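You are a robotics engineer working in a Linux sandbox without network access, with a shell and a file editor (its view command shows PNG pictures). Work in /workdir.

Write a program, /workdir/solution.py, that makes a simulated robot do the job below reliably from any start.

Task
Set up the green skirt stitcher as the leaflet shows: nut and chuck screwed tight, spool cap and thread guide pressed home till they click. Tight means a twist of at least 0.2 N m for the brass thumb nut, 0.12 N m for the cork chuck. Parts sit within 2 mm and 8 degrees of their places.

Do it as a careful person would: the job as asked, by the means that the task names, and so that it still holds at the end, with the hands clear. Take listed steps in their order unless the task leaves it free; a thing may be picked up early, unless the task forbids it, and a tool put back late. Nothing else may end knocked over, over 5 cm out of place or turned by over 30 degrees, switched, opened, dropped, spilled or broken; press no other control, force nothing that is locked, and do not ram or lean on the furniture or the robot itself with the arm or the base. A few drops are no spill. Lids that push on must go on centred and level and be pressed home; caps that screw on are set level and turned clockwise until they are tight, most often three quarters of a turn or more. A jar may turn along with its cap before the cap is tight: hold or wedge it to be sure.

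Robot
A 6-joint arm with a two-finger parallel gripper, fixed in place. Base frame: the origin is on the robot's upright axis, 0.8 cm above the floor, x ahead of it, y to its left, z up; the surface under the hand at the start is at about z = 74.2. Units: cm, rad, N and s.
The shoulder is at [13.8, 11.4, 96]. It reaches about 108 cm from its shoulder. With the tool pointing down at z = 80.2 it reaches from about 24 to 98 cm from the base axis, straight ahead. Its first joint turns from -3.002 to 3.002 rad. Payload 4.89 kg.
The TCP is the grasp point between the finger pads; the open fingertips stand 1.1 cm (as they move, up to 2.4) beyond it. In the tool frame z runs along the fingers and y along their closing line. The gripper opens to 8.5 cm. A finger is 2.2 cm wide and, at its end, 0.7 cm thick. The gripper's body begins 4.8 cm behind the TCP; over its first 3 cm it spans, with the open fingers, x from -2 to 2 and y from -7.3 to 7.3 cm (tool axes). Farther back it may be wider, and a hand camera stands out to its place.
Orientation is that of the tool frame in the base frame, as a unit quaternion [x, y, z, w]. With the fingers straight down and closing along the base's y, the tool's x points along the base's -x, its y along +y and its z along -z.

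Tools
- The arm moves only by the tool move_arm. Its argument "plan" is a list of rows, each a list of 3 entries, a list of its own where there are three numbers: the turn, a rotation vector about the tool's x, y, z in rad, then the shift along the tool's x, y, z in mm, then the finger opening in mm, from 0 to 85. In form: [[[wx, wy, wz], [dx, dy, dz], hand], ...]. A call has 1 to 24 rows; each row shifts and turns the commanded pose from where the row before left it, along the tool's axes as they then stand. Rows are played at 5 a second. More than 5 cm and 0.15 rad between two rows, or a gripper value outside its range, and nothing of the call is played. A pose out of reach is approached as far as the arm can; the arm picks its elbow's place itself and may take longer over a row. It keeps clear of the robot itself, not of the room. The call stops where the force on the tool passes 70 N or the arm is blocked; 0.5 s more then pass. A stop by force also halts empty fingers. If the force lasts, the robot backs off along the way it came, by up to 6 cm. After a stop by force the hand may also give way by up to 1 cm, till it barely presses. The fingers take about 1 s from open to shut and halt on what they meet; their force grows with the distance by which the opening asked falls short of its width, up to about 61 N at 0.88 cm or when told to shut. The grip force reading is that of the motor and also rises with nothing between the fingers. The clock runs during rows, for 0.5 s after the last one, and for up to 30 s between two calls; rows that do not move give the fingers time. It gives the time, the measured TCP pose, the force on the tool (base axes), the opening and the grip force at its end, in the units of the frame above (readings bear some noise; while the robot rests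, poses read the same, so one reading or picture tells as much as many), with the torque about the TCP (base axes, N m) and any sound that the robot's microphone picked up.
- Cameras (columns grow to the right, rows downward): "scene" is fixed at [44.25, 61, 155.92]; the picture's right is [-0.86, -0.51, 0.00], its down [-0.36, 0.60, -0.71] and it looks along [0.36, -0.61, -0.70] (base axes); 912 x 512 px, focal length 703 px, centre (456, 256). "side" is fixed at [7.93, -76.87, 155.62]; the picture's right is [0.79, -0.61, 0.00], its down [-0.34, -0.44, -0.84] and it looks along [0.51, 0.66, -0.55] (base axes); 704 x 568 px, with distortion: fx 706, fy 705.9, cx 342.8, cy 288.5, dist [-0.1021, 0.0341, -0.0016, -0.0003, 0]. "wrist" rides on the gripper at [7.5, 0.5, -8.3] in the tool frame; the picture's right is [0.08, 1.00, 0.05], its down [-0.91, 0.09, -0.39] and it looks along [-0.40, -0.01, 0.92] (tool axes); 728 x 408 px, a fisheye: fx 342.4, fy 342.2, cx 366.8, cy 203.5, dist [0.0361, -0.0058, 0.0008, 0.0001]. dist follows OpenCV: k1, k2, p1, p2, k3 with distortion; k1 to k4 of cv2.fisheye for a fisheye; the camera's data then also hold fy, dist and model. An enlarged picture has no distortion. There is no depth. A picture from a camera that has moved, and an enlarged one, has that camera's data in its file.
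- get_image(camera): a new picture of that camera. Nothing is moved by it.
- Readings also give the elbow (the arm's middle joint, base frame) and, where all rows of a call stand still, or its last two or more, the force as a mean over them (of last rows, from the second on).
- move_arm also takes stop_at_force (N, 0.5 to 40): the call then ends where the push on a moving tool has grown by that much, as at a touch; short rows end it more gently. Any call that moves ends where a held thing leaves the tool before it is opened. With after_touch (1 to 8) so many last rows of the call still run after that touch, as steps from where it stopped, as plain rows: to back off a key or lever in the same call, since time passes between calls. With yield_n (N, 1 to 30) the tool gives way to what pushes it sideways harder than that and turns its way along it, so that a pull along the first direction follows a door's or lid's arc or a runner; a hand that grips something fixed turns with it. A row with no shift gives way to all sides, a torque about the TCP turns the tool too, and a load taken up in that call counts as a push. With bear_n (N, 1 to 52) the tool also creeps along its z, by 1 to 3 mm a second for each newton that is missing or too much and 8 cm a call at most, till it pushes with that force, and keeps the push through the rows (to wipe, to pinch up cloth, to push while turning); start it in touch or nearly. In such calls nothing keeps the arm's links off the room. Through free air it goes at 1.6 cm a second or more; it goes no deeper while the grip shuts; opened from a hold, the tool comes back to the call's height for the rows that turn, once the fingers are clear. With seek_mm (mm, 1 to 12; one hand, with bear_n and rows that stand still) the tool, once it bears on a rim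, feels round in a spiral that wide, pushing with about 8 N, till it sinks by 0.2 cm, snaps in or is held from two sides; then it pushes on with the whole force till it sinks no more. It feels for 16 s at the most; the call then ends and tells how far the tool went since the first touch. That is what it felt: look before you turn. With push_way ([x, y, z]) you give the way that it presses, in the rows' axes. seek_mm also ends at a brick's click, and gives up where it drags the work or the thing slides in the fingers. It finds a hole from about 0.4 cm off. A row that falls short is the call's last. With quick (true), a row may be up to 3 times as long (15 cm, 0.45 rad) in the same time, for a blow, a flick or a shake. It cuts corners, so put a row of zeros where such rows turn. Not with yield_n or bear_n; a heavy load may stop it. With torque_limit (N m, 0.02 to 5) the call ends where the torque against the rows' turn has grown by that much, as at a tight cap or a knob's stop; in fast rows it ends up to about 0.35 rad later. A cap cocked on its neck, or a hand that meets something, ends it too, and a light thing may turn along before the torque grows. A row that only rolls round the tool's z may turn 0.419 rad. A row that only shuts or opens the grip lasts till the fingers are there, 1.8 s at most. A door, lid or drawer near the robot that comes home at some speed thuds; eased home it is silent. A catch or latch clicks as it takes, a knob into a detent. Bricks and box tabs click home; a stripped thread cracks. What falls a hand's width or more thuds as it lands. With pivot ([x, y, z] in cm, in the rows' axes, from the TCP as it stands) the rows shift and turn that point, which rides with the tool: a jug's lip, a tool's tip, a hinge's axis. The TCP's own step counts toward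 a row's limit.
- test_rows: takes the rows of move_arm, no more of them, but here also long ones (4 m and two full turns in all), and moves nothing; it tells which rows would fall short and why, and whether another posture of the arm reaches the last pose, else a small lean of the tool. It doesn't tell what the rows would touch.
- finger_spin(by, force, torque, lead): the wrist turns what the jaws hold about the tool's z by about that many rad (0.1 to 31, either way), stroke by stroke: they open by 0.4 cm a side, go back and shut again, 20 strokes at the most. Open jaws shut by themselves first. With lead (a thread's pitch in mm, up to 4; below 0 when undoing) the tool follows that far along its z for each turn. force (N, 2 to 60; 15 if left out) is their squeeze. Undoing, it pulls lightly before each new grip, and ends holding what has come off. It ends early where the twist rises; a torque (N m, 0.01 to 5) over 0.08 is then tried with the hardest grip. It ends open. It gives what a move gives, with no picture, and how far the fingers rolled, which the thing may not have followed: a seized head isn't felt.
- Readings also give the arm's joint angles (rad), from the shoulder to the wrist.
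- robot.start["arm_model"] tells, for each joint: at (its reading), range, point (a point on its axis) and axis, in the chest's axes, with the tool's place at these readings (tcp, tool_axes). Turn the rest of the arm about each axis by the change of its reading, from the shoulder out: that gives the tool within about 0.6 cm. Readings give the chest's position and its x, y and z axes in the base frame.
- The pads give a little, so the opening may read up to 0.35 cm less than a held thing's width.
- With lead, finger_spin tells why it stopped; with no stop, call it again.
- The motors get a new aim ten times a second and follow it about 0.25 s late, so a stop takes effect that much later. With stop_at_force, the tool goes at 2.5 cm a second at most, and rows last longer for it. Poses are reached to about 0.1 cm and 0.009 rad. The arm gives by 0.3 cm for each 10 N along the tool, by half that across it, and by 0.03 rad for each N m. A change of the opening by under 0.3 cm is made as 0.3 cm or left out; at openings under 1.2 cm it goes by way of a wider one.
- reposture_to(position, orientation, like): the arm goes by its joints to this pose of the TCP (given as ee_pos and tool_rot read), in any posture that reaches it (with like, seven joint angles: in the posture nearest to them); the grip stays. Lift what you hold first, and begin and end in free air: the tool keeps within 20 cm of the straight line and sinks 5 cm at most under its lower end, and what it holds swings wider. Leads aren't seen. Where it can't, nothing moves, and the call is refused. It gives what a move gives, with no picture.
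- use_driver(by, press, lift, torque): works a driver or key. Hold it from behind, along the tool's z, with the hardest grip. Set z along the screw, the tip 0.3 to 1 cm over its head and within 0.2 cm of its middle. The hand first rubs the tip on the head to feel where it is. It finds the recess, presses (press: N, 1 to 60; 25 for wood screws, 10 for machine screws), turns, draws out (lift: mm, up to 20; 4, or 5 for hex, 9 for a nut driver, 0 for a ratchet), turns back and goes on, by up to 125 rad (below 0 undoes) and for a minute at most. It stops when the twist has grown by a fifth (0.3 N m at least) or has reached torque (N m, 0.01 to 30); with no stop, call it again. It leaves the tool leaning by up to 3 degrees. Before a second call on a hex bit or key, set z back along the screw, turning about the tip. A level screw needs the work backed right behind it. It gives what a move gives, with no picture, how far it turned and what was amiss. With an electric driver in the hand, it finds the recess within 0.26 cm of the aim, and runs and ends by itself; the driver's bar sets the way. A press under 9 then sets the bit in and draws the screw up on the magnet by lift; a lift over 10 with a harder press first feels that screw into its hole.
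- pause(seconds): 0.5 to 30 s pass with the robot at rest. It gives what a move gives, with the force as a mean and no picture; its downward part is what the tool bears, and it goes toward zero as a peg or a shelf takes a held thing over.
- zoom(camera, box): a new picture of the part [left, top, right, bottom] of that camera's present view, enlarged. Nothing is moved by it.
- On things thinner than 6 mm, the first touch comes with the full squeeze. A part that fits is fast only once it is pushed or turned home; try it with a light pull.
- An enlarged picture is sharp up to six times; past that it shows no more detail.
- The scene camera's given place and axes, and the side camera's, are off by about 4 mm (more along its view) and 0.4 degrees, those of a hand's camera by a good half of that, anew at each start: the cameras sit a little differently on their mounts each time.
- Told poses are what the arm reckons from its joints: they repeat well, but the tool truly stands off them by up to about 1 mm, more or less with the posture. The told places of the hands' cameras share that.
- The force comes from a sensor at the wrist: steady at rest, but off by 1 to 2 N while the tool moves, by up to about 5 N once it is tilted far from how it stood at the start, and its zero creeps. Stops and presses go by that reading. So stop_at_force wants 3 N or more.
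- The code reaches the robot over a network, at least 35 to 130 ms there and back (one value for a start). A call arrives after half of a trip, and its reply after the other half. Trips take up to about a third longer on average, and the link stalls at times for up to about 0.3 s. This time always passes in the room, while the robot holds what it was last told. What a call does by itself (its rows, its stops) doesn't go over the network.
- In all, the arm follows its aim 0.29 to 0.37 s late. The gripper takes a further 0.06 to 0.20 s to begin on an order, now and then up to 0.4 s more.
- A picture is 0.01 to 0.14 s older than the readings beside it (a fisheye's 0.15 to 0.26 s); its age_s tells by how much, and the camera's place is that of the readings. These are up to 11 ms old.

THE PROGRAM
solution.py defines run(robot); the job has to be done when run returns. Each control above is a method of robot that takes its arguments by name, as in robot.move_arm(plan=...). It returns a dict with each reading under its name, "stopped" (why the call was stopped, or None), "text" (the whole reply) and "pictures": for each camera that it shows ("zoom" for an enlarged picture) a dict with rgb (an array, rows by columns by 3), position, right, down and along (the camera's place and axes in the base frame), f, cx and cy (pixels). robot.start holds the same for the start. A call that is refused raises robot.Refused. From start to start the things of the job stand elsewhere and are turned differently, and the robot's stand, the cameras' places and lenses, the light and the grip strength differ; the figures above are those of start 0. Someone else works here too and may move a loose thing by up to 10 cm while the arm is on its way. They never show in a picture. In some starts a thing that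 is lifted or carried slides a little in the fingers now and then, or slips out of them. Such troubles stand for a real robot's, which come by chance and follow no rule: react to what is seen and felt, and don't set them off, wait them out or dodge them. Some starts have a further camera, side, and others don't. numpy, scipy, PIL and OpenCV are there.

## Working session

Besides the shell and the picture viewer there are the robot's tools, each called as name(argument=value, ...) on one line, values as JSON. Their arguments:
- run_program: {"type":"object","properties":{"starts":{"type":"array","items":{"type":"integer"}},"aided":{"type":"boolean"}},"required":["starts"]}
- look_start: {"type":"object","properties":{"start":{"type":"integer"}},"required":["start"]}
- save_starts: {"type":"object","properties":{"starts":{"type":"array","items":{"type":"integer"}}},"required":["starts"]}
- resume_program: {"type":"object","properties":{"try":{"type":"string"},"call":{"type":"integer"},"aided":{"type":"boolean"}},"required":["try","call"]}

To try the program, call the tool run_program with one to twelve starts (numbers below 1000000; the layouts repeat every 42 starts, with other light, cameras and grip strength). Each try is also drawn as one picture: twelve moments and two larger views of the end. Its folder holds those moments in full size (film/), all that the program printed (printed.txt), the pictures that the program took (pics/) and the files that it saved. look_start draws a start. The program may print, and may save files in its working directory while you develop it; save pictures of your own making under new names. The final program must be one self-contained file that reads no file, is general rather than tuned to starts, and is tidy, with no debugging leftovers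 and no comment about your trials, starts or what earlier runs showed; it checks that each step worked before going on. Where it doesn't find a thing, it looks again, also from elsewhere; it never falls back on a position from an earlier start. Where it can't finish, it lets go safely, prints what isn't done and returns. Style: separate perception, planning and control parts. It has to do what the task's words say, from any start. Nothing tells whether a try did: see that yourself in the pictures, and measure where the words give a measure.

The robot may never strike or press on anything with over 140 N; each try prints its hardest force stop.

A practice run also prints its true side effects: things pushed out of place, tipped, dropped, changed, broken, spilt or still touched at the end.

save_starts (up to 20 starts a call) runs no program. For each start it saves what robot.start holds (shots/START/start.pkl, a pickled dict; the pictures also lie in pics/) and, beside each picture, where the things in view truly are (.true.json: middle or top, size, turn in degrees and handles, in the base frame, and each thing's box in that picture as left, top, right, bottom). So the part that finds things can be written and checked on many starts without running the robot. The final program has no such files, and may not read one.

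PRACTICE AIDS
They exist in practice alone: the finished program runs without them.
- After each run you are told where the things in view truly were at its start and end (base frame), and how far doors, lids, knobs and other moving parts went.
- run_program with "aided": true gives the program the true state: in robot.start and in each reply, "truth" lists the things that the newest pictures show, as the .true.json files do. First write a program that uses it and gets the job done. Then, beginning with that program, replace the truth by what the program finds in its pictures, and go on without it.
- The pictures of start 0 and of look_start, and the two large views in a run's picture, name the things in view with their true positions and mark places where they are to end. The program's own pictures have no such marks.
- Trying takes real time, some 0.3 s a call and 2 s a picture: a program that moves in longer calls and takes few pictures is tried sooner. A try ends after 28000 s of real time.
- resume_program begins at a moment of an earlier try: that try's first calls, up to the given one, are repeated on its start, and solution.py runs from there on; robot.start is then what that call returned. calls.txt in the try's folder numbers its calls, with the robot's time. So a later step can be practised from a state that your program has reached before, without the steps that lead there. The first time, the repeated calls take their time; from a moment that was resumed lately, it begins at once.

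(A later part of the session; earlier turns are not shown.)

```bash
cd /workdir && cat mk.sh && wc -l src/*.py && cat src/a_model.py
```

```text
#!/bin/bash
cd /workdir; cat src/[a-e]_*.py "$@" > solution.py
  304 src/a_model.py
  504 src/b_perception.py
  358 src/c_planning.py
  148 src/d_control.py
  348 src/e_job.py
 1662 total
"""Sets up the skirt stitcher: twelve parts go onto four posts in the leaflet's order.

The file has five parts: the model of the kit, perception, planning, control and the job.
Lengths are in cm, angles in rad and forces in N, in the robot's base frame unless noted.
"""
from contextlib import suppress
from dataclasses import dataclass, replace
from functools import cached_property
from itertools import product

import cv2
import numpy as np
from scipy.optimize import least_squares
from scipy.spatial import cKDTree
from scipy.spatial.transform import Rotation

# ======================================================================================
# Model: geometry helpers and the shapes of the kit
# ======================================================================================

UP = np.array([0.0, 0.0, 1.0])


class Setback(Exception):
    """A step did not work out; the job may try it again."""


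class Stuck(Exception):
    """The job can't go on."""


def first(items):
    return items[0]


def unit(v):
    v = np.asarray(v, float)
    return v / np.maximum(np.linalg.norm(v, axis=-1, keepdims=True), 1e-12)


def level(angle):
    """The level unit vector with this bearing."""
    return np.array([np.cos(angle), np.sin(angle), 0.0])


def bearing(v):
    return np.arctan2(v[1], v[0])


def span(v):
    """The level length of a vector, or of each in an array."""
    return np.hypot(v[..., 0], v[..., 1])


def angle_between(a, b):
    return np.arctan2(np.linalg.norm(np.cross(a, b)), np.dot(a, b))


def turn(vector):
    return Rotation.from_rotvec(vector).as_matrix()


def turn_vector(matrix):
    return Rotation.from_matrix(matrix).as_rotvec()


def swing(a, b):
    """The shortest rotation that takes direction a to direction b."""
    about = np.cross(a, b)
    if np.linalg.norm(about) < 1e-9:
        about = np.cross(a, np.eye(3)[np.argmin(np.abs(a))])
    return turn(unit(about) * angle_between(a, b))


@dataclass(frozen=True, eq=False)
class Pose:
    """A frame: its origin p, and its axes as the columns of R."""
    p: np.ndarray
    R: np.ndarray

    @property
    def axis(self):
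        return self.R[:, 2]

    def __matmul__(self, other):
        return Pose(self.p + self.R @ other.p, self.R @ other.R)

    def inverse(self):
        return Pose(-self.p @ self.R, self.R.T)

    def outward(self, points):
        return np.asarray(points, float) @ self.R.T + self.p

    def inward(self, points):
        return (np.asarray(points, float) - self.p) @ self.R

    def shifted(self, shift):
        return Pose(self.p + shift, self.R)


class Shape:
    """A solid of revolution about its middle, from an outline of (radius, height) corners."""
    CELL = 0.01

    def __init__(self, outline, scale=1.0):
        corners = np.array(outline, float) * scale
        self.radius, self.height = corners.max(0)
        self.outline = corners - [0.0, self.height / 2]
        self.extent = np.hypot(self.radius, self.height / 2)
        grid = np.zeros((int(self.height / self.CELL) + 6, int(self.radius / self.CELL) + 4), np.uint8)
        cv2.fillPoly(grid, [np.round(corners / self.CELL + [0, 2]).astype(np.int32)], 1)
        self.section = cv2.erode(grid, np.ones((3, 3))) > 0
        profile, _ = join([segment(a, b, 0.25) for a, b in zip(self.outline, np.roll(self.outline, -1, 0))])
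        self.skin, _ = join([circle(r, z, int(2 * np.pi * r / 0.25) + 1) for r, z in profile if r > 0])

    def contains(self, points):
        rows, columns = self.section.shape
        r = np.minimum(span(points) / self.CELL + 0.5, columns - 1)
        z = np.clip((points[..., 2] + self.height / 2) / self.CELL + 2.5, 0, rows - 1)
        return self.section[z.astype(int), r.astype(int)]

    def drop(self, axis):
        """How far the lowest point lies under the middle when the solid has this axis."""
        return np.max(self.outline[:, 0] * span(axis) - self.outline[:, 1] * axis[2])

    def rims(self, spacing):
        """Points and tangents on the circles that the outline's sharp corners sweep."""
        sides = unit(self.outline - np.roll(self.outline, 1, 0))
        sharp = self.outline[np.sum(sides * np.roll(sides, -1, 0), 1) < 0.75]
        return join([circle(r, z, int(np.clip(2 * np.pi * r / spacing, 12, 64))) for r, z in sharp if r > 0])

    def shows(self, points, eye):
        """Which of these points on the surface can be seen from the eye."""
        steps = np.r_[0.02, 0.04, np.arange(0.07, 2 * self.extent, 0.1)]
        return ~self.contains(points[:, None] + steps[:, None] * unit(eye - points)[:, None]).any(1)

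    def contour(self, eye, spacing=0.12):
        """Points and tangents of the rims and silhouette lines that show from the eye."""
        curves = [self.rims(spacing)]
        for (r, z), (dr, dz) in zip(self.outline, np.roll(self.outline, -1, 0) - self.outline):
            if dz < spacing:
                continue
            facing = (r + dr / dz * (eye[2] - z)) / max(span(eye), 1e-6)
            for side in (-1, 1) if abs(facing) < 1 else ():
                out = level(bearing(eye) + side * np.arccos(facing))
                curves.append(segment(out * r + UP * z, out * (r + dr) + UP * (z + dz), spacing))
        points, tangents = join(curves)
        seen = self.shows(points, eye)
        return points[seen], tangents[seen]


def circle(radius, height, count):
    a = np.arange(count) * 2 * np.pi / count
    points = np.column_stack([radius * np.cos(a), radius * np.sin(a), np.full(count, height)])
    return points, np.column_stack([-np.sin(a), np.cos(a), np.zeros(count)])


def segment(a, b, spacing):
    count = int(np.ceil(np.linalg.norm(b - a) / spacing))
    share = (np.arange(count)[:, None] + 0.5) / count
    return a + share * (b - a), np.tile(unit(b - a), (count, 1))


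def join(pairs):
    return tuple(np.concatenate(side) for side in zip(*pairs))


def tube(outer, inner, height, bevel, lead=0.08):
    return ((inner + lead, 0), (outer - bevel, 0), (outer, bevel), (outer, height - bevel),
            (outer - bevel, height), (inner + lead, height), (inner, height - lead), (inner, lead))


# The stitcher at its nominal size. The origin is the middle of the plate's top, x runs from
# the spool pin to the wheel spindle, and the name label lies on the side of negative y.
PLATE_HALF = np.array([15.0, 6.25])
PLATE_THICKNESS = 1.6
LABEL = np.array([[-9.0, -5.3, 0.03], [3.0, -5.3, 0.03], [3.0, -3.9, 0.03], [-9.0, -3.9, 0.03]])
BOLT, BOLT_RADIUS = np.array([13.9, 5.1, 0.1]), 0.57
BARE_PLATE = np.array([4.0, -2.5, 0.0])
POSTS = {
    "pin": ((-10.8, 0.5), ((0, 0), (0.4, 0), (0.4, 7.25), (0.28, 7.4), (0, 7.4))),
    "stud": ((-4.0, 0.5), ((0, 0), (0.3, 0), (0.3, 4.63), (0.3, 6.05), (0.2, 6.2), (0, 6.2))),
    "socket": ((1.8, 2.2), ((0.435, 0), (1.0, 0), (1.0, 1.55), (0.95, 1.6), (0.53, 1.6), (0.435, 1.5))),
    "spindle": ((9.2, 0.5), ((0, 0), (0.6, 0), (0.6, 3.7), (0.4, 3.85), (0.4, 4.68), (0.3, 4.85), (0, 4.85))),
}

# Colours as the lowest and highest (hue in degrees, saturation, value), with the label as white.
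BLACK = (-90, 0.0, 0.0), (270, 0.3, 0.52)
STEEL = (-90, 0.0, 0.38), (270, 0.24, 9.0)
RED = (-18, 0.42, 0.3), (12, 1.0, 9.0)
PINK = (-75, 0.1, 0.5), (12, 0.42, 9.0)
BLUE = (200, 0.35, 0.2), (245, 1.0, 9.0)
YELLOW = (33, 0.56, 0.45), (64, 1.0, 9.0)
BRASS = (27, 0.57, 0.12), (64, 1.0, 9.0)
BRONZE = (6, 0.46, 0.2), (32, 1.0, 9.0)
ORANGE = (8, 0.52, 0.25), (42, 1.0, 9.0)
COLOUR_LEEWAY = (-8, -0.1, -0.1), (8, 0.1, 0.15)
ANY_PALE = (0, 0.15, 1.0)


@dataclass(frozen=True)
class Kind:
    """A kind of part at its nominal size.

    The pads hold it at one of the (radius, height) `grips`, best at the first. Between the heights
    `plain` it is grey or white instead of `colour`. It usually rests at one of the `tilts` from upright,
    and at least the share `least_match` of its edges shows in a picture.
    """
    name: str
    colour: tuple
    grips: tuple
    outline: tuple
    reversible: bool = False
    plain: tuple = (-1.0, -1.0)
    tilts: tuple = (0.0,)
    least_match: float = 0.45


RING = Kind("bronze ring", BRONZE, ((1.5, 0.4),), tube(1.5, 0.64, 0.8, 0.05), reversible=True)
PILLAR = Kind("brass pillar", BRASS, ((0.8, 2.0),), tube(0.8, 0.333, 3.0, 0.05), reversible=True)
SEAT = Kind("spool seat", BLACK, ((2.2, 0.5),), tube(2.2, 0.44, 1.0, 0.05), reversible=True, least_match=0.52)
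DISC = Kind("tension disc", STEEL, ((1.4, 0.2),), tube(1.4, 0.333, 0.4, 0.1, 0.06), reversible=True)
BUFFER = Kind("tension buffer", YELLOW, ((0.9, 0.6),), tube(0.9, 0.333, 1.2, 0.15), reversible=True)
SPOOL = Kind("thread spool", RED, ((1.9, 4.9),), (
    (0.52, 0), (1.9, 0), (1.9, 0.35), (1.7, 0.35), (1.7, 5.15), (1.9, 5.15), (1.9, 5.5), (0.52, 5.5),
    (0.44, 5.42), (0.44, 0.08)), reversible=True, plain=(0.36, 5.14), least_match=0.4)
WHEEL = Kind("hand wheel", BLACK, ((1.39, 2.7), (3.93, 0.4)), (
    (0.71, 0), (3.97, 0), (3.97, 0.8), (1.39, 0.8), (1.39, 2.95), (1.34, 3.0), (0.71, 3.0), (0.63, 2.92),
    (0.63, 0.08)))
GUIDE = Kind("thread guide", PINK, ((0.9, 4.9), (0.7, 2.5)), (
    (0, 0), (0.3, 0), (0.4, 0.1), (0.4, 1.4), (0.7, 1.4), (0.7, 4.2), (0.9, 4.2), (0.9, 4.5), (0.65, 4.86),
    (0.65, 4.94), (0.9, 5.3), (0.9, 5.56), (0.87, 5.63), (0.7, 5.8), (0, 5.8)),
    plain=(-1.0, 4.19), tilts=(1.33, 1.52, 1.7), least_match=0.33)
CHUCK = Kind("cork chuck", ORANGE, ((1.8, 1.9),), (
    (0.51, 0), (1.75, 0), (1.8, 0.05), (1.8, 1.15), (1.75, 1.2), (1.8, 1.25), (1.8, 2.65), (1.75, 2.7),
    (1.46, 2.7), (1.38, 2.62), (1.38, 1.26), (0.435, 1.14), (0.435, 0.08)))
NUT = Kind("brass thumb nut", BRASS, ((1.33, 1.45),), (
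    (0.41, 0), (0.68, 0), (0.73, 0.05), (0.73, 0.5), (1.28, 0.5), (1.33, 0.55), (1.33, 1.45), (1.28, 1.5),
    (0.41, 1.5), (0.33, 1.42), (0.33, 0.08)), tilts=(0.0, 0.75))
CAP = Kind("spool cap", BLUE, ((1.4, 1.3),), (
    (0.51, 0), (1.35, 0), (1.4, 0.05), (1.4, 1.3), (1.2, 1.5), (0, 1.5), (0, 0.95), (0.43, 0.95), (0.43, 0.08)))
KINDS = (RING, PILLAR, SEAT, WHEEL, DISC, SPOOL, GUIDE, BUFFER, CHUCK, NUT, CAP)


@dataclass(frozen=True)
class Step:
    """A part's place: its post and the height of its foot. It may click home or need a twist (N m)."""
    kind: Kind
    post: str
    seat: float
    clicks: bool = False
    twist: float = 0.0

    @property
    def stands_off(self):
        """How far over its seat the part may stay until it is pressed or screwed down."""
        return 0.8 if self.twist else 0.3 if self.clicks else 0.0


STEPS = (
    Step(RING, "spindle", 0.0), Step(PILLAR, "stud", 0.0), Step(SEAT, "pin", 0.0),
    Step(WHEEL, "spindle", 0.8), Step(DISC, "stud", 3.0), Step(SPOOL, "pin", 1.0),
    Step(DISC, "stud", 3.4),
    Step(GUIDE, "socket", 0.2, clicks=True), Step(BUFFER, "stud", 3.8),
    Step(CHUCK, "spindle", 3.8, twist=0.12), Step(NUT, "stud", 5.0, twist=0.2), Step(CAP, "pin", 6.5, clicks=True),
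)


@dataclass(frozen=True, eq=False)
class Part:
    """A part somewhere: its pose has z along its axis; `match` is the share of its edges that were seen."""
    kind: Kind
    shape: Shape
    pose: Pose
    match: float = 0.0

    @property
    def foot(self):
        return self.pose.p - self.pose.axis * self.shape.height / 2

    @property
    def lowest(self):
        return self.pose.p[2] - self.shape.drop(self.pose.axis)

    @property
    def tilt(self):
        return angle_between(self.pose.axis, UP)

    @property
    def skin(self):
        return self.pose.outward(self.shape.skin)

    def moved(self, frame):
        return replace(self, pose=frame @ self.pose)

    def shifted(self, shift):
        return replace(self, pose=self.pose.shifted(shift))

    def pointed(self, axis):
        """The part turned about its middle to have this axis."""
        return replace(self, pose=Pose(self.pose.p, swing(self.pose.axis, axis) @ self.pose.R))

    def flipped(self):
        return self.pointed(-self.pose.axis)
```

```bash
cd /workdir && cat src/b_perception.py
```

```text
# ======================================================================================
# Perception
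# ======================================================================================

class View:
    """A picture without distortion. `mount` corrects the told camera pose: shift, then turn."""

    def __init__(self, picture, mount=np.zeros(6)):
        self.rgb = picture["rgb"]
        axes = np.column_stack([picture[name] for name in ("right", "down", "along")])
        self.told = Pose(np.array(picture["position"], float), Rotation.from_matrix(axes).as_matrix())
        self.camera = nudged(self.told, mount)
        self.focal = float(picture["f"])
        self.centre = np.array([picture["cx"], picture["cy"]], float) - 0.5
        self.smooth = cv2.GaussianBlur(self.rgb.astype(np.float32), (0, 0), 0.9)
        self.tone = np.log(self.smooth + 25.0)

    def project(self, points, mount=None):
        local = (self.camera if mount is None else nudged(self.told, mount)).inward(points)
        return local[..., :2] / np.maximum(local[..., 2:], 1e-3) * self.focal + self.centre

    def on_plane(self, pixels, height):
        """Where the rays through these pixels meet a level plane."""
        flat = (np.asarray(pixels, float) - self.centre) / self.focal
        rays = np.concatenate([flat, np.ones_like(flat[..., :1])], -1) @ self.camera.R.T
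        return self.camera.p + rays * (height - self.camera.p[2]) / np.minimum(rays[..., 2:], -1e-3)

    def inside(self, pixels, margin=3):
        return np.all((pixels >= margin) & (pixels < np.array(self.rgb.shape[1::-1]) - margin), -1)

    def from_above(self, middle, half, cell):
        """The level square round `middle` as seen from above: colours, points, and which show."""
        steps = np.arange(-half, half, cell)
        points = middle + np.stack([*np.meshgrid(steps, steps), np.zeros((len(steps),) * 2)], -1)
        pixels = self.project(points)
        return sample(self.smooth, pixels), points, self.inside(pixels)


def nudged(pose, change):
    """The pose shifted by change[:3] and turned by change[3:6], both in its own axes."""
    return pose @ Pose(np.asarray(change[:3]), turn(change[3:6]))


def sample(image, pixels):
    pixels = np.asarray(pixels, np.float32)
    return cv2.remap(image, pixels[..., 0], pixels[..., 1], cv2.INTER_LINEAR, borderMode=cv2.BORDER_REPLICATE)


def blobs(mask, least):
    """The connected regions of a mask that have at least so many cells, largest first."""
    count, labels, stats, _ = cv2.connectedComponentsWithStats(mask.astype(np.uint8))
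    order = sorted(range(1, count), key=lambda i: -stats[i, cv2.CC_STAT_AREA])
    return [labels == i for i in order if stats[i, cv2.CC_STAT_AREA] >= least]


def rectangle(points):
    """The smallest level rectangle round points: its pose (x along the length) and its sides."""
    (x, y), (length, width), degrees = cv2.minAreaRect(points[:, :2].astype(np.float32))
    if length < width:
        length, width, degrees = width, length, degrees + 90
    return Pose(np.array([x, y, points[0, 2]]), turn(UP * np.radians(degrees))), np.array([length, width])


def edges_near(view, pixels, normals, reach):
    """Offsets and strengths (0 to 1) of the picture's edges along each normal."""
    steps = np.arange(-reach - 2, reach + 3)
    along = normals[:, ::-1] * [-1, 1]
    line = pixels[:, None] + steps[:, None] * normals[:, None]
    left, middle, right = (sample(view.tone, line + k * along[:, None]) for k in (-1.5, 0.0, 1.5))
    mean = (left + middle + right) / 3
    across = np.linalg.norm(mean[:, 2:] - mean[:, :-2], axis=-1) / 2
    aslant = np.linalg.norm(right - left, axis=-1)[:, 2:-2] / 3
    before, here, after = across[:, :-2], across[:, 1:-1], across[:, 2:]
    peak = (here > before) & (here >= after) & (aslant < 0.5 * here) & view.inside(pixels)[:, None]
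    fine = 0.5 * (before - after) / np.minimum(before - 2 * here + after, -1e-9)
    return steps[2:-2] + np.where(peak, fine, 0.0), peak * here ** 2 / (here ** 2 + 0.025 ** 2)


def align(views, contour, draw, start, spread, reaches, prior=None):
    """Fits a model's edges to those of the pictures, from coarse to fine.

    contour(x, view) gives the model's visible points and tangents, draw(x, k, points) their
    pixels in view k. `spread` tells how far each parameter may stray from `prior`, `reaches`
    how many pixels away edges are sought. Gives the parameters and each view's share of matches.
    """
    x, spread = np.array(start, float), np.array(spread, float)
    prior = x.copy() if prior is None else prior
    for reach in reaches:
        curves = [contour(x, view) for view in views]

        def drawn(values, ahead=0.0):
            return [draw(values, k, points + ahead * tangents) for k, (points, tangents) in enumerate(curves)]

        pixels = drawn(x)
        normals = [unit((b - a)[:, ::-1] * [-1, 1]) for a, b in zip(pixels, drawn(x, 0.01))]
        offsets, strengths = join([edges_near(*each, 2 * reach) for each in zip(views, pixels, normals)])
        flat, across, rows = np.concatenate(pixels), np.concatenate(normals), np.arange(len(offsets))
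        slopes = np.column_stack([np.sum((np.concatenate(drawn(x + 1e-3 * spread * e)) - flat) * across, 1) / 1e-3
                                  for e in np.eye(len(x))])
        step = np.zeros(len(x))
        for width in np.geomspace(reach, reach / 2, 6):
            pull = strengths * np.exp(-0.5 * ((offsets - (slopes @ step)[:, None]) / width) ** 2)
            best = pull.argmax(1)
            weighted = slopes.T * pull[rows, best] / (3 * width) ** 2
            step = np.linalg.solve(weighted @ slopes + np.eye(len(x)),
                                   weighted @ offsets[rows, best] - (x - prior) / spread)
        x = x + step * spread
    matches = np.split(pull[rows, best], np.cumsum([len(p) for p in pixels])[:-1])
    return x, np.array([m.mean() for m in matches])


# ---------------------------------------------------------------------------- the stitcher

def find_plate(view, height):
    """The rough pose of the green plate on the wooden table, its ends not yet told apart, or None."""
    middle = view.on_plane(np.array(view.rgb.shape[1::-1]) / 2, height)
    colours, points, seen = view.from_above(middle, 90.0, 0.25)
    red, green, blue = np.moveaxis(colours + 1, -1, 0)
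    found = [(1.2, None)]
    for greenness in (1.03, 1.15, 1.3):
        mask = seen & (green > greenness * red) & (green > 0.85 * blue) & (blue > 0.83 * greenness * red)
        for blob in blobs(cv2.morphologyEx(np.uint8(mask), cv2.MORPH_OPEN, np.ones((3, 3))), 100 / 0.25 ** 2):
            pose, sides = rectangle(points[blob])
            around = cv2.dilate(np.uint8(blob), np.ones((25, 25))) > blob
            not_wood = np.mean(red[around] < 1.25 * blue[around])
            found.append((np.abs(np.log(sides / (2 * PLATE_HALF))).sum() + not_wood, pose))
    return min(found, key=first)[1]


def find_label(view, plate):
    """The plate's pose turned the right way round and the pixels of its label's corners, or None."""
    colours, points, seen = view.from_above(plate.p, 20.0, 0.05)
    on_plate = seen & np.all(np.abs(plate.inward(points)[..., :2]) < PLATE_HALF + [-2.5, 1.0], -1)
    if not on_plate.any():
        return None
    light = 1.5 * colours[..., 0] - colours[..., 1]
    dark, bright = np.percentile(light[on_plate], [30, 98.5])
    for share in (0.5, 0.6, 0.4, 0.7, 0.3, 0.8):
        for blob in blobs(light > dark + share * (bright - dark), 6 / 0.05 ** 2):
            label, sides = rectangle(points[blob])
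            if on_plate[blob].all() and np.abs(np.log(sides / np.ptp(LABEL, axis=0)[:2])).max() < 0.25:
                if label.inward(plate.p)[1] < 0:
                    label = Pose(label.p, turn(UP * np.pi) @ label.R)
                corners = label.outward(np.sign(LABEL - LABEL.mean(0)) * np.r_[sides / 2, 0])
                return Pose(label.outward(-LABEL.mean(0)), label.R), view.project(corners)
    return None


class Stitcher:
    """The plate's pose and scale together with the hand camera's mount, as the pictures give them."""
    POST_SHAPES = {name: Shape(outline) for name, (_, outline) in POSTS.items()}
    MOUNT_SPREAD = [0.25, 0.25, 0.5, 0.005, 0.005, 0.005]

    def __init__(self, values):
        self.values = np.array(values, float)
        self.pose = Pose(self.values[:3], turn(UP * self.values[3]))
        self.scale, self.mount = self.values[4], self.values[5:]
        self.table = self.values[2] - PLATE_THICKNESS * self.scale

    def point(self, nominal):
        return self.pose.outward(np.asarray(nominal, float) * self.scale)

    def on_post(self, post, height):
        return self.point([*POSTS[post][0], height])

    def post_top(self, post):
        return self.on_post(post, self.POST_SHAPES[post].height)

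    def seated(self, step):
        """The step's part as it sits when it is home."""
        shape = Shape(step.kind.outline, self.scale)
        return Part(step.kind, shape, Pose(self.on_post(step.post, step.seat) + UP * shape.height / 2, np.eye(3)))

    def gap(self, part, step):
        """How far a part is from its place."""
        return np.linalg.norm(part.foot - self.on_post(step.post, step.seat))

    def has_on(self, part, step, tolerance):
        """Whether there is a part that is in line with the step's post and this close to its place."""
        return (part is not None and self.gap(part, step) < tolerance and part.tilt < 0.12
                and span(part.foot - self.post_top(step.post)) < 0.25)

    def is_under(self, points, margin=0.0):
        return np.all(np.abs(self.pose.inward(points)[..., :2]) < PLATE_HALF * self.scale + margin, -1)

    def skin(self):
        along, across = np.meshgrid(*(np.linspace(-half, half, int(7 * half)) for half in PLATE_HALF))
        top = np.column_stack([along.ravel(), across.ravel(), np.zeros(along.size)])
        posts = [shape.skin + [*POSTS[name][0], shape.height / 2] for name, shape in self.POST_SHAPES.items()]
        return self.point(np.concatenate([top, *posts]))

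    def contour(self, view):
        eye = self.pose.inward(view.camera.p) / self.scale
        curves = [segment(a, b, 0.25) for a, b in zip(LABEL, np.roll(LABEL, -1, 0))]
        points, tangents = circle(BOLT_RADIUS, 0.0, 20)
        curves += [(points + BOLT * [sx, sy, 1], tangents) for sx in (-1, 1) for sy in (-1, 1)]
        for name, shape in self.POST_SHAPES.items():
            middle = np.r_[POSTS[name][0], shape.height / 2]
            points, tangents = shape.contour(eye - middle)
            curves.append((points + middle, tangents))
        return join(curves)

    @classmethod
    def from_labels(cls, views, corners, plate):
        start = np.r_[plate.p, bearing(plate.R[:, 0]), 1.0, np.zeros(6)]
        spread = np.r_[3.0, 3.0, 3.0, 0.3, 0.1, cls.MOUNT_SPREAD]

        def misfit(x):
            gaps = [view.project(cls(x).point(LABEL), x[5:]) - seen for view, seen in zip(views, corners)]
            return np.r_[np.ravel(gaps) / 2.0, (x - start) / spread]

        return cls(least_squares(misfit, start, x_scale=spread, loss="soft_l1").x)

    def refined(self, views, reaches, touched=None):
        """Fitted to the edges in all views; `touched` is the plate's height as the fingers felt it."""
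        start = self.values.copy()
        if touched is not None:
            start[5:8] += (touched - start[2]) * views[0].told.R[2]
            start[2] = touched
        spread = np.r_[1.0, 1.0, 1.0 if touched is None else 0.001, 0.1, 0.05, self.MOUNT_SPREAD]
        x, matches = align(views, lambda x, view: Stitcher(x).contour(view),
                           lambda x, k, points: views[k].project(Stitcher(x).point(points), x[5:]),
                           start, spread, reaches, np.r_[start[:5], np.zeros(6)])
        return Stitcher(x), matches

    def white(self, views):
        """The colour of the label's paper."""
        shares = np.random.default_rng(0).uniform(0.1, 0.9, (20, 20, 3))
        points = self.point(LABEL[0] + shares * (LABEL[2] - LABEL[0]))
        return np.percentile([sample(view.smooth, view.project(points)) for view in views], 75, axis=(0, 1, 2))


# ------------------------------------------------------------------------------- the parts

def match_of(part):
    return part.match


def fitted(part, views, shift, tilt, reaches):
    """The part fitted to the pictures' edges; it may stray by about `shift` (base axes) and `tilt`."""
    def posed(x):
        return Pose(part.pose.p + x[:3], part.pose.R @ turn([x[3], x[4], 0.0]))

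    x, matches = align(views, lambda x, view: part.shape.contour(posed(x).inward(view.camera.p)),
                       lambda x, k, points: views[k].project(posed(x).outward(points)),
                       np.zeros(5), np.r_[np.ones(3) * shift, tilt, tilt], reaches)
    return replace(part, pose=posed(x), match=matches.mean())


def levelled(part):
    """The part set level if it nearly is."""
    return part.pointed(UP * np.sign(part.pose.axis[2])) if span(part.pose.axis) < 0.1 else part


def seen_again(part, views, view):
    """The part fitted to one more view, or None if it doesn't show there."""
    part = fitted(part, [*views, view, view], 0.3, 0.05, (14, 8, 4, 2, 2))
    return part if fitted(part, [view], 0.05, 0.02, (3, 2)).match > 0.3 else None


def seen_in_hand(held, tool, view):
    """A held part as it shows now; it may have slid down or swung between the pads."""
    def merit(part):
        return part.match - 0.4 * span(part.pose.p - held.pose.p) - 0.6 * angle_between(part.pose.axis, held.pose.axis)

    kept = fitted(held, [view], 0.06, 0.015, (18, 12, 6, 3, 2))
    pads = Pose(tool.p + tool.axis, tool.R)
    slips = [(pads @ Pose(np.zeros(3), turn([0.0, swung, 0.0]))).shifted(-UP * sunk) @ pads.inverse()
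             for sunk in (0.0, 0.3, 0.6, 0.9) for swung in (0.0, -0.15, 0.15, -0.3, 0.3)]
    moved = max((fitted(held.moved(slip), [view], 0.15, 0.08, (14, 8, 4, 2, 2)) for slip in slips), key=merit)
    return moved if merit(moved) > merit(kept) + 0.08 else kept


def edge_field(view):
    """Edge strength and direction as a complex number per pixel, with the direction's angle doubled."""
    dx, dy = (cv2.Sobel(view.tone, cv2.CV_32F, *order) / 8 for order in ((1, 0), (0, 1)))
    doubled = (dx * dx - dy * dy).sum(-1) + 2j * (dx * dy).sum(-1)
    return doubled / (np.abs(doubled) + 0.025 ** 2)


def thinned(points, cell):
    """The indices of one point for each cube of this size."""
    return np.unique(np.floor(points / cell), axis=0, return_index=True)[1]


def axes_tilted(tilt, step):
    """Unit vectors all round at this tilt from upright, about `step` apart."""
    return circle(np.sin(tilt), np.cos(tilt), int(2 * np.pi * np.sin(tilt) / step) + 1)[0]


class Scan:
    """Three views of one place from close together, and the edges in space that they agree on.

    A lenient scan accepts parts whose colours and edges match less well.
    """
    WINDOW = np.stack(np.meshgrid(*[np.arange(-4, 5, 2)] * 2), -1).reshape(-1, 2)
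    CEILING = 0.65
    BURNT_OUT = 225
    ANY_TILT = (0.0, 0.35, 0.75, 1.33, 1.53, 1.73, 2.42, 2.8, np.pi)

    def __init__(self, views, stitcher, white, lenient):
        self.views, self.stitcher, self.lenient = views, stitcher, lenient
        self.hsv = cv2.cvtColor(views[0].smooth / white.astype(np.float32), cv2.COLOR_RGB2HSV)
        self.hsv[..., 0] = (self.hsv[..., 0] + 90) % 360 - 90
        self.hsv[views[0].smooth.min(-1) > self.BURNT_OUT] = ANY_PALE
        self.field = edge_field(views[0])
        self.points = self.triangulate()

    def triangulate(self):
        """Sweeps a level plane up from the table and keeps the edges that match at one height only."""
        main, table = self.views[0], self.stitcher.table
        eye, height = main.camera.p, main.camera.p[2] - table
        edges = np.argwhere(cv2.Canny(np.uint8(100 * (main.tone - 3.2)), 16, 30, L2gradient=True))[:, ::-1]
        if len(edges) == 0:
            return np.zeros((0, 3))
        pixels = edges[thinned(edges, 4)][:20000]
        windows = np.float32(pixels[:, None] + self.WINDOW)
        details = [cv2.GaussianBlur(v.tone, (0, 0), 0.8) - cv2.GaussianBlur(v.tone, (0, 0), 2.5) for v in self.views]
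        own = unit(sample(details[0], windows).reshape(len(pixels), -1))
        step = 0.8 * height / (main.focal * np.linalg.norm(self.views[1].camera.p - eye))
        depths = height / np.arange(1 - 3 * step, 1 / (1 - self.CEILING), step)
        square = main.on_plane(main.centre, table) - eye + circle(5.0, 0.0, 4)[0]

        def likeness(depth, view, detail):
            corners = [np.float32(v.project(eye + square * depth / height)) for v in (main, view)]
            there = cv2.perspectiveTransform(windows, cv2.getPerspectiveTransform(*corners))
            other = sample(detail, there).reshape(len(pixels), -1)
            return np.einsum("ij,ij->i", other, own) / np.sqrt(np.einsum("ij,ij->i", other, other) + 1e-3)

        scores = np.array([np.min([likeness(depth, *pair) for pair in zip(self.views[1:], details[1:])], 0)
                           for depth in depths])
        best, score = scores.argmax(0), scores.max(0)
        rival = np.where(np.abs(np.arange(len(depths))[:, None] - best) > 5, scores, -1).max(0)
        points = eye + (main.on_plane(pixels, table) - eye) * depths[best, None] / height
        points = points[(score > 0.85) & (1 - rival > 3 * (1 - score))]
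        return points[cKDTree(points).query_ball_point(points, 0.02 * height, return_length=True) >= 5]

    def find(self, kind, tilts):
        """The loose parts of this kind that lie at about these tilts."""
        shape, found = Shape(kind.outline, self.stitcher.scale), []
        tilts = [tilt for tilt in tilts if tilt < 1.7 or not kind.reversible]
        for seed in self.seeds(kind, shape):
            found += self.confirm(self.guesses(Part(kind, shape, Pose(seed, np.eye(3))), tilts), (7, 4, 2, 2))
        return found

    def confirm(self, guesses, reaches):
        """The guess that fits the views best, in a list that is empty if none is plausible."""
        fits = [fitted(guess, self.views, 0.6, 0.12, reaches) for guess in guesses]
        return sorted(filter(self.is_plausible, fits), key=match_of)[-1:]

    def find_again(self, guess):
        """The best part of the guess's kind in these views, or None if none matches well."""
        def merit(part):
            same_way = part.pose.axis[:2] @ guess.pose.axis[:2]
            return part.match - 0.01 * span(part.pose.p - guess.pose.p) + 0.02 * same_way

        least_match = guess.kind.least_match + (0.02 if self.lenient else 0.08)
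        found = self.confirm([guess], (12, 7, 4, 2, 2)) + self.find(guess.kind, self.ANY_TILT)
        return max((levelled(part) for part in found if part.match > least_match), key=merit, default=None)

    def mask(self, colour):
        limits = np.float32(colour) + self.lenient * np.float32(COLOUR_LEEWAY)
        return cv2.inRange(self.hsv, *limits) / np.float32(255)

    def seeds(self, kind, shape):
        """Places near the table where edges of the kind's colour gather."""
        low = self.points[self.points[:, 2] < self.stitcher.table + 2 * shape.extent + 2]
        if len(low) == 0:
            return
        mask = cv2.dilate(cv2.erode(self.mask(kind.colour), np.ones((3, 3))), np.ones((11, 11)))
        left = low[sample(mask, self.views[0].project(low)[None])[0] > 0.5]
        while len(left):
            crowd = cKDTree(left).query_ball_point(left, 2.0, return_length=True)
            if crowd.max() < 5:
                return
            distances = span(left - left[crowd.argmax()])
            yield left[distances < 2.0].mean(0)
            left = left[distances > 2.5]

    def tinted_pixels(self, part):
        """Where the part's coloured surface shows in the first view."""
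        view, skin = self.views[0], part.shape.skin[::3]
        height = (skin[:, 2] + part.shape.height / 2) / self.stitcher.scale
        skin = skin[(height < part.kind.plain[0]) | (height > part.kind.plain[1])]
        return view.project(part.pose.outward(skin[part.shape.shows(skin, part.pose.inward(view.camera.p))]))

    def guesses(self, seed, tilts):
        """Slides the part's outline and colour round a seed at each tilt; gives the few best placings."""
        view, shape = self.views[0], seed.shape
        centre, per_cm = view.project(seed.pose.p), view.focal / view.camera.inward(seed.pose.p)[2]
        cell = (0.055 + 0.015 * shape.extent) * per_cm
        reach, half = (int(cm * per_cm / cell) for cm in (shape.extent + 1.0, 1.15 * shape.extent + 0.1))
        steps = np.arange(-reach - half, reach + half + 1) * cell
        grid = centre + np.stack(np.meshgrid(steps, steps), -1)
        layers = (self.field.real, self.field.imag, self.mask(seed.kind.colour))
        window = cv2.GaussianBlur(np.dstack([sample(layer, grid) for layer in layers]), (0, 0), 0.8)

        def cells(pixels):
            return tuple(np.clip(np.round((pixels - centre) / cell), -half, half).astype(int).T[::-1] + half)

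        def slid(axis):
            height = max(self.stitcher.table + 0.7 + shape.drop(axis), seed.pose.p[2] - shape.drop(-axis))
            part = replace(seed, pose=Pose(view.on_plane(centre, height), swing(UP, axis)))
            points, tangents = shape.contour(part.pose.inward(view.camera.p), 0.2)
            pixels, tinted = view.project(part.pose.outward(points)), self.tinted_pixels(part)
            doubled = -(unit(view.project(part.pose.outward(points + 0.01 * tangents)) - pixels) @ [1, 1j]) ** 2
            template = np.zeros((2 * half + 1, 2 * half + 1, 3), np.float32)
            np.add.at(template[..., :2], cells(pixels), np.column_stack([doubled.real, doubled.imag]) / len(pixels))
            np.add.at(template[..., 2], cells(tinted), 0.3 / len(tinted))
            _, score, _, at = cv2.minMaxLoc(cv2.matchTemplate(window, template, cv2.TM_CCORR))
            middle = view.on_plane(centre + (np.array(at) - reach) * cell, height)
            return score, replace(part, pose=Pose(middle, part.pose.R))

        best = [max(map(slid, axes_tilted(tilt, max(0.45 / shape.extent, 0.15))), key=first) for tilt in tilts]
        return [part for score, part in sorted(best, key=first)[-4:] if score > 0.8 * seed.kind.least_match]

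    def is_plausible(self, part):
        """Whether the part has its edges and its colour, and rests on the table, a board or the plate."""
        stitcher, least_match = self.stitcher, part.kind.least_match
        colour = sample(self.mask(part.kind.colour), self.tinted_pixels(part)[None]).mean()
        on_post = any(span(part.pose.p - stitcher.post_top(post)) < 0.9 for post in POSTS)
        lowest = stitcher.pose.p[2] - 0.35 if stitcher.is_under(part.pose.p, -0.3) else stitcher.table - 0.5
        highest = stitcher.pose.p[2] + 2.2 if stitcher.is_under(part.pose.p) else stitcher.table + 1.25
        if part.kind is DISC and self.has_steel_peg(part):
            highest = max(highest, stitcher.table + 2.5)
        elif part.kind is DISC:
            edge_on = abs(unit(part.pose.p - self.views[0].camera.p) @ part.pose.axis) < 0.35
            least_match = 0.7 if edge_on else 0.55
        return part.match > least_match and colour > 0.25 and lowest < part.lowest < highest and not on_post

    def has_steel_peg(self, disc):
        """Tension discs wait on steel pegs; the washer that looks like them is on a wooden one."""
        tip = disc.pose.outward(circle(0.1, 0.4, 8)[0])
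        return span(disc.pose.axis) < 0.25 and sample(self.hsv[..., 1], self.views[0].project(tip)[None]).mean() < 0.22


def found_on_post(stitcher, step, views, plays):
    """The step's part, if it shows between its seat and the post's top, about one of `plays` off its line."""
    home = stitcher.seated(step)
    rises = np.arange(-0.4, stitcher.post_top(step.post)[2] - home.lowest + 0.2, 0.4)
    fits = [fitted(home.shifted(shift), views, [0.02 + play / 4] * 2 + [0.3], 0.01 + play / 6, (8, 4, 2, 2))
            for rise, play in product(rises, plays) for shift in circle(play, rise, int(1 + 12 * np.sqrt(play)))[0]]
    part = max(fits, key=lambda fit: fit.match - 0.3 * min(stitcher.gap(fit, step), 0.3))
    return part if part.match > 0.36 and part.lowest > home.lowest - 0.25 else None


class World:
    """What is known of the table: the stitcher, the parts, and the edges of everything else."""
    TALL, BACK = 12.0, 45.0

    def __init__(self, stitcher):
        self.stitcher = stitcher
        self.loose, self.mounted = [], []
        self.clutter = np.zeros((0, 3))

    def note_edges(self, points):
        points = np.concatenate([self.clutter, points[~self.stitcher.is_under(points, 0.3)]])
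        self.clutter = points[thinned(points, 0.25)]
        for part in self.loose + self.mounted:
            self.explain(part)

    def rivals(self, part):
        """The loose parts that were noted in this one's place."""
        return [other for other in self.loose
                if span(other.pose.p - part.pose.p) < 0.8 * max(other.shape.radius, part.shape.radius)]

    def is_another_kind(self, part, views):
        """Whether a part of another kind was noted in this one's place and fits the views better."""
        return any(fitted(other, views, 0.3, 0.05, (12, 7, 4, 2, 2)).match > part.match
                   for other in self.rivals(part) if other.kind is not part.kind)

    def note_part(self, part):
        """Adds a loose part, unless a better match takes up its place."""
        rivals = self.rivals(part)
        if all(part.match >= other.match for other in rivals):
            self.loose = [other for other in self.loose if other not in rivals] + [part]
            self.explain(part)

    def expect(self, part):
        """Notes a part as the first of its kind to be looked for."""
        part = replace(part, match=1.0)
        self.loose = [other for other in self.loose if np.linalg.norm(other.pose.p - part.pose.p) > 1.0] + [part]
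        self.explain(part)
        return part

    def explain(self, part):
        """Takes the part's own edges out of the clutter."""
        self.clutter = self.clutter[cKDTree(part.skin).query(self.clutter, distance_upper_bound=1.0)[0] > 0.6]

    def forget(self, part):
        self.loose = [other for other in self.loose if other is not part]

    def best(self, kind):
        return max((part for part in self.loose if part.kind is kind), key=match_of, default=None)

    def obstacles(self):
        """Points on everything; the room under what stands tall and that far behind the plate count as filled."""
        tall = self.clutter[self.clutter[:, 2] > self.stitcher.table + self.TALL]
        under = [tall[thinned(tall, 2.0)] - UP * depth for depth in (5, 10, 15, 20)]
        behind = self.stitcher.pose.outward(list(product(range(-90, 91, 5), [self.BACK], range(0, 61, 5))))
        parts = [part.skin for part in self.loose + self.mounted]
        return np.concatenate([self.clutter, self.stitcher.skin(), behind, *under, *parts])
```

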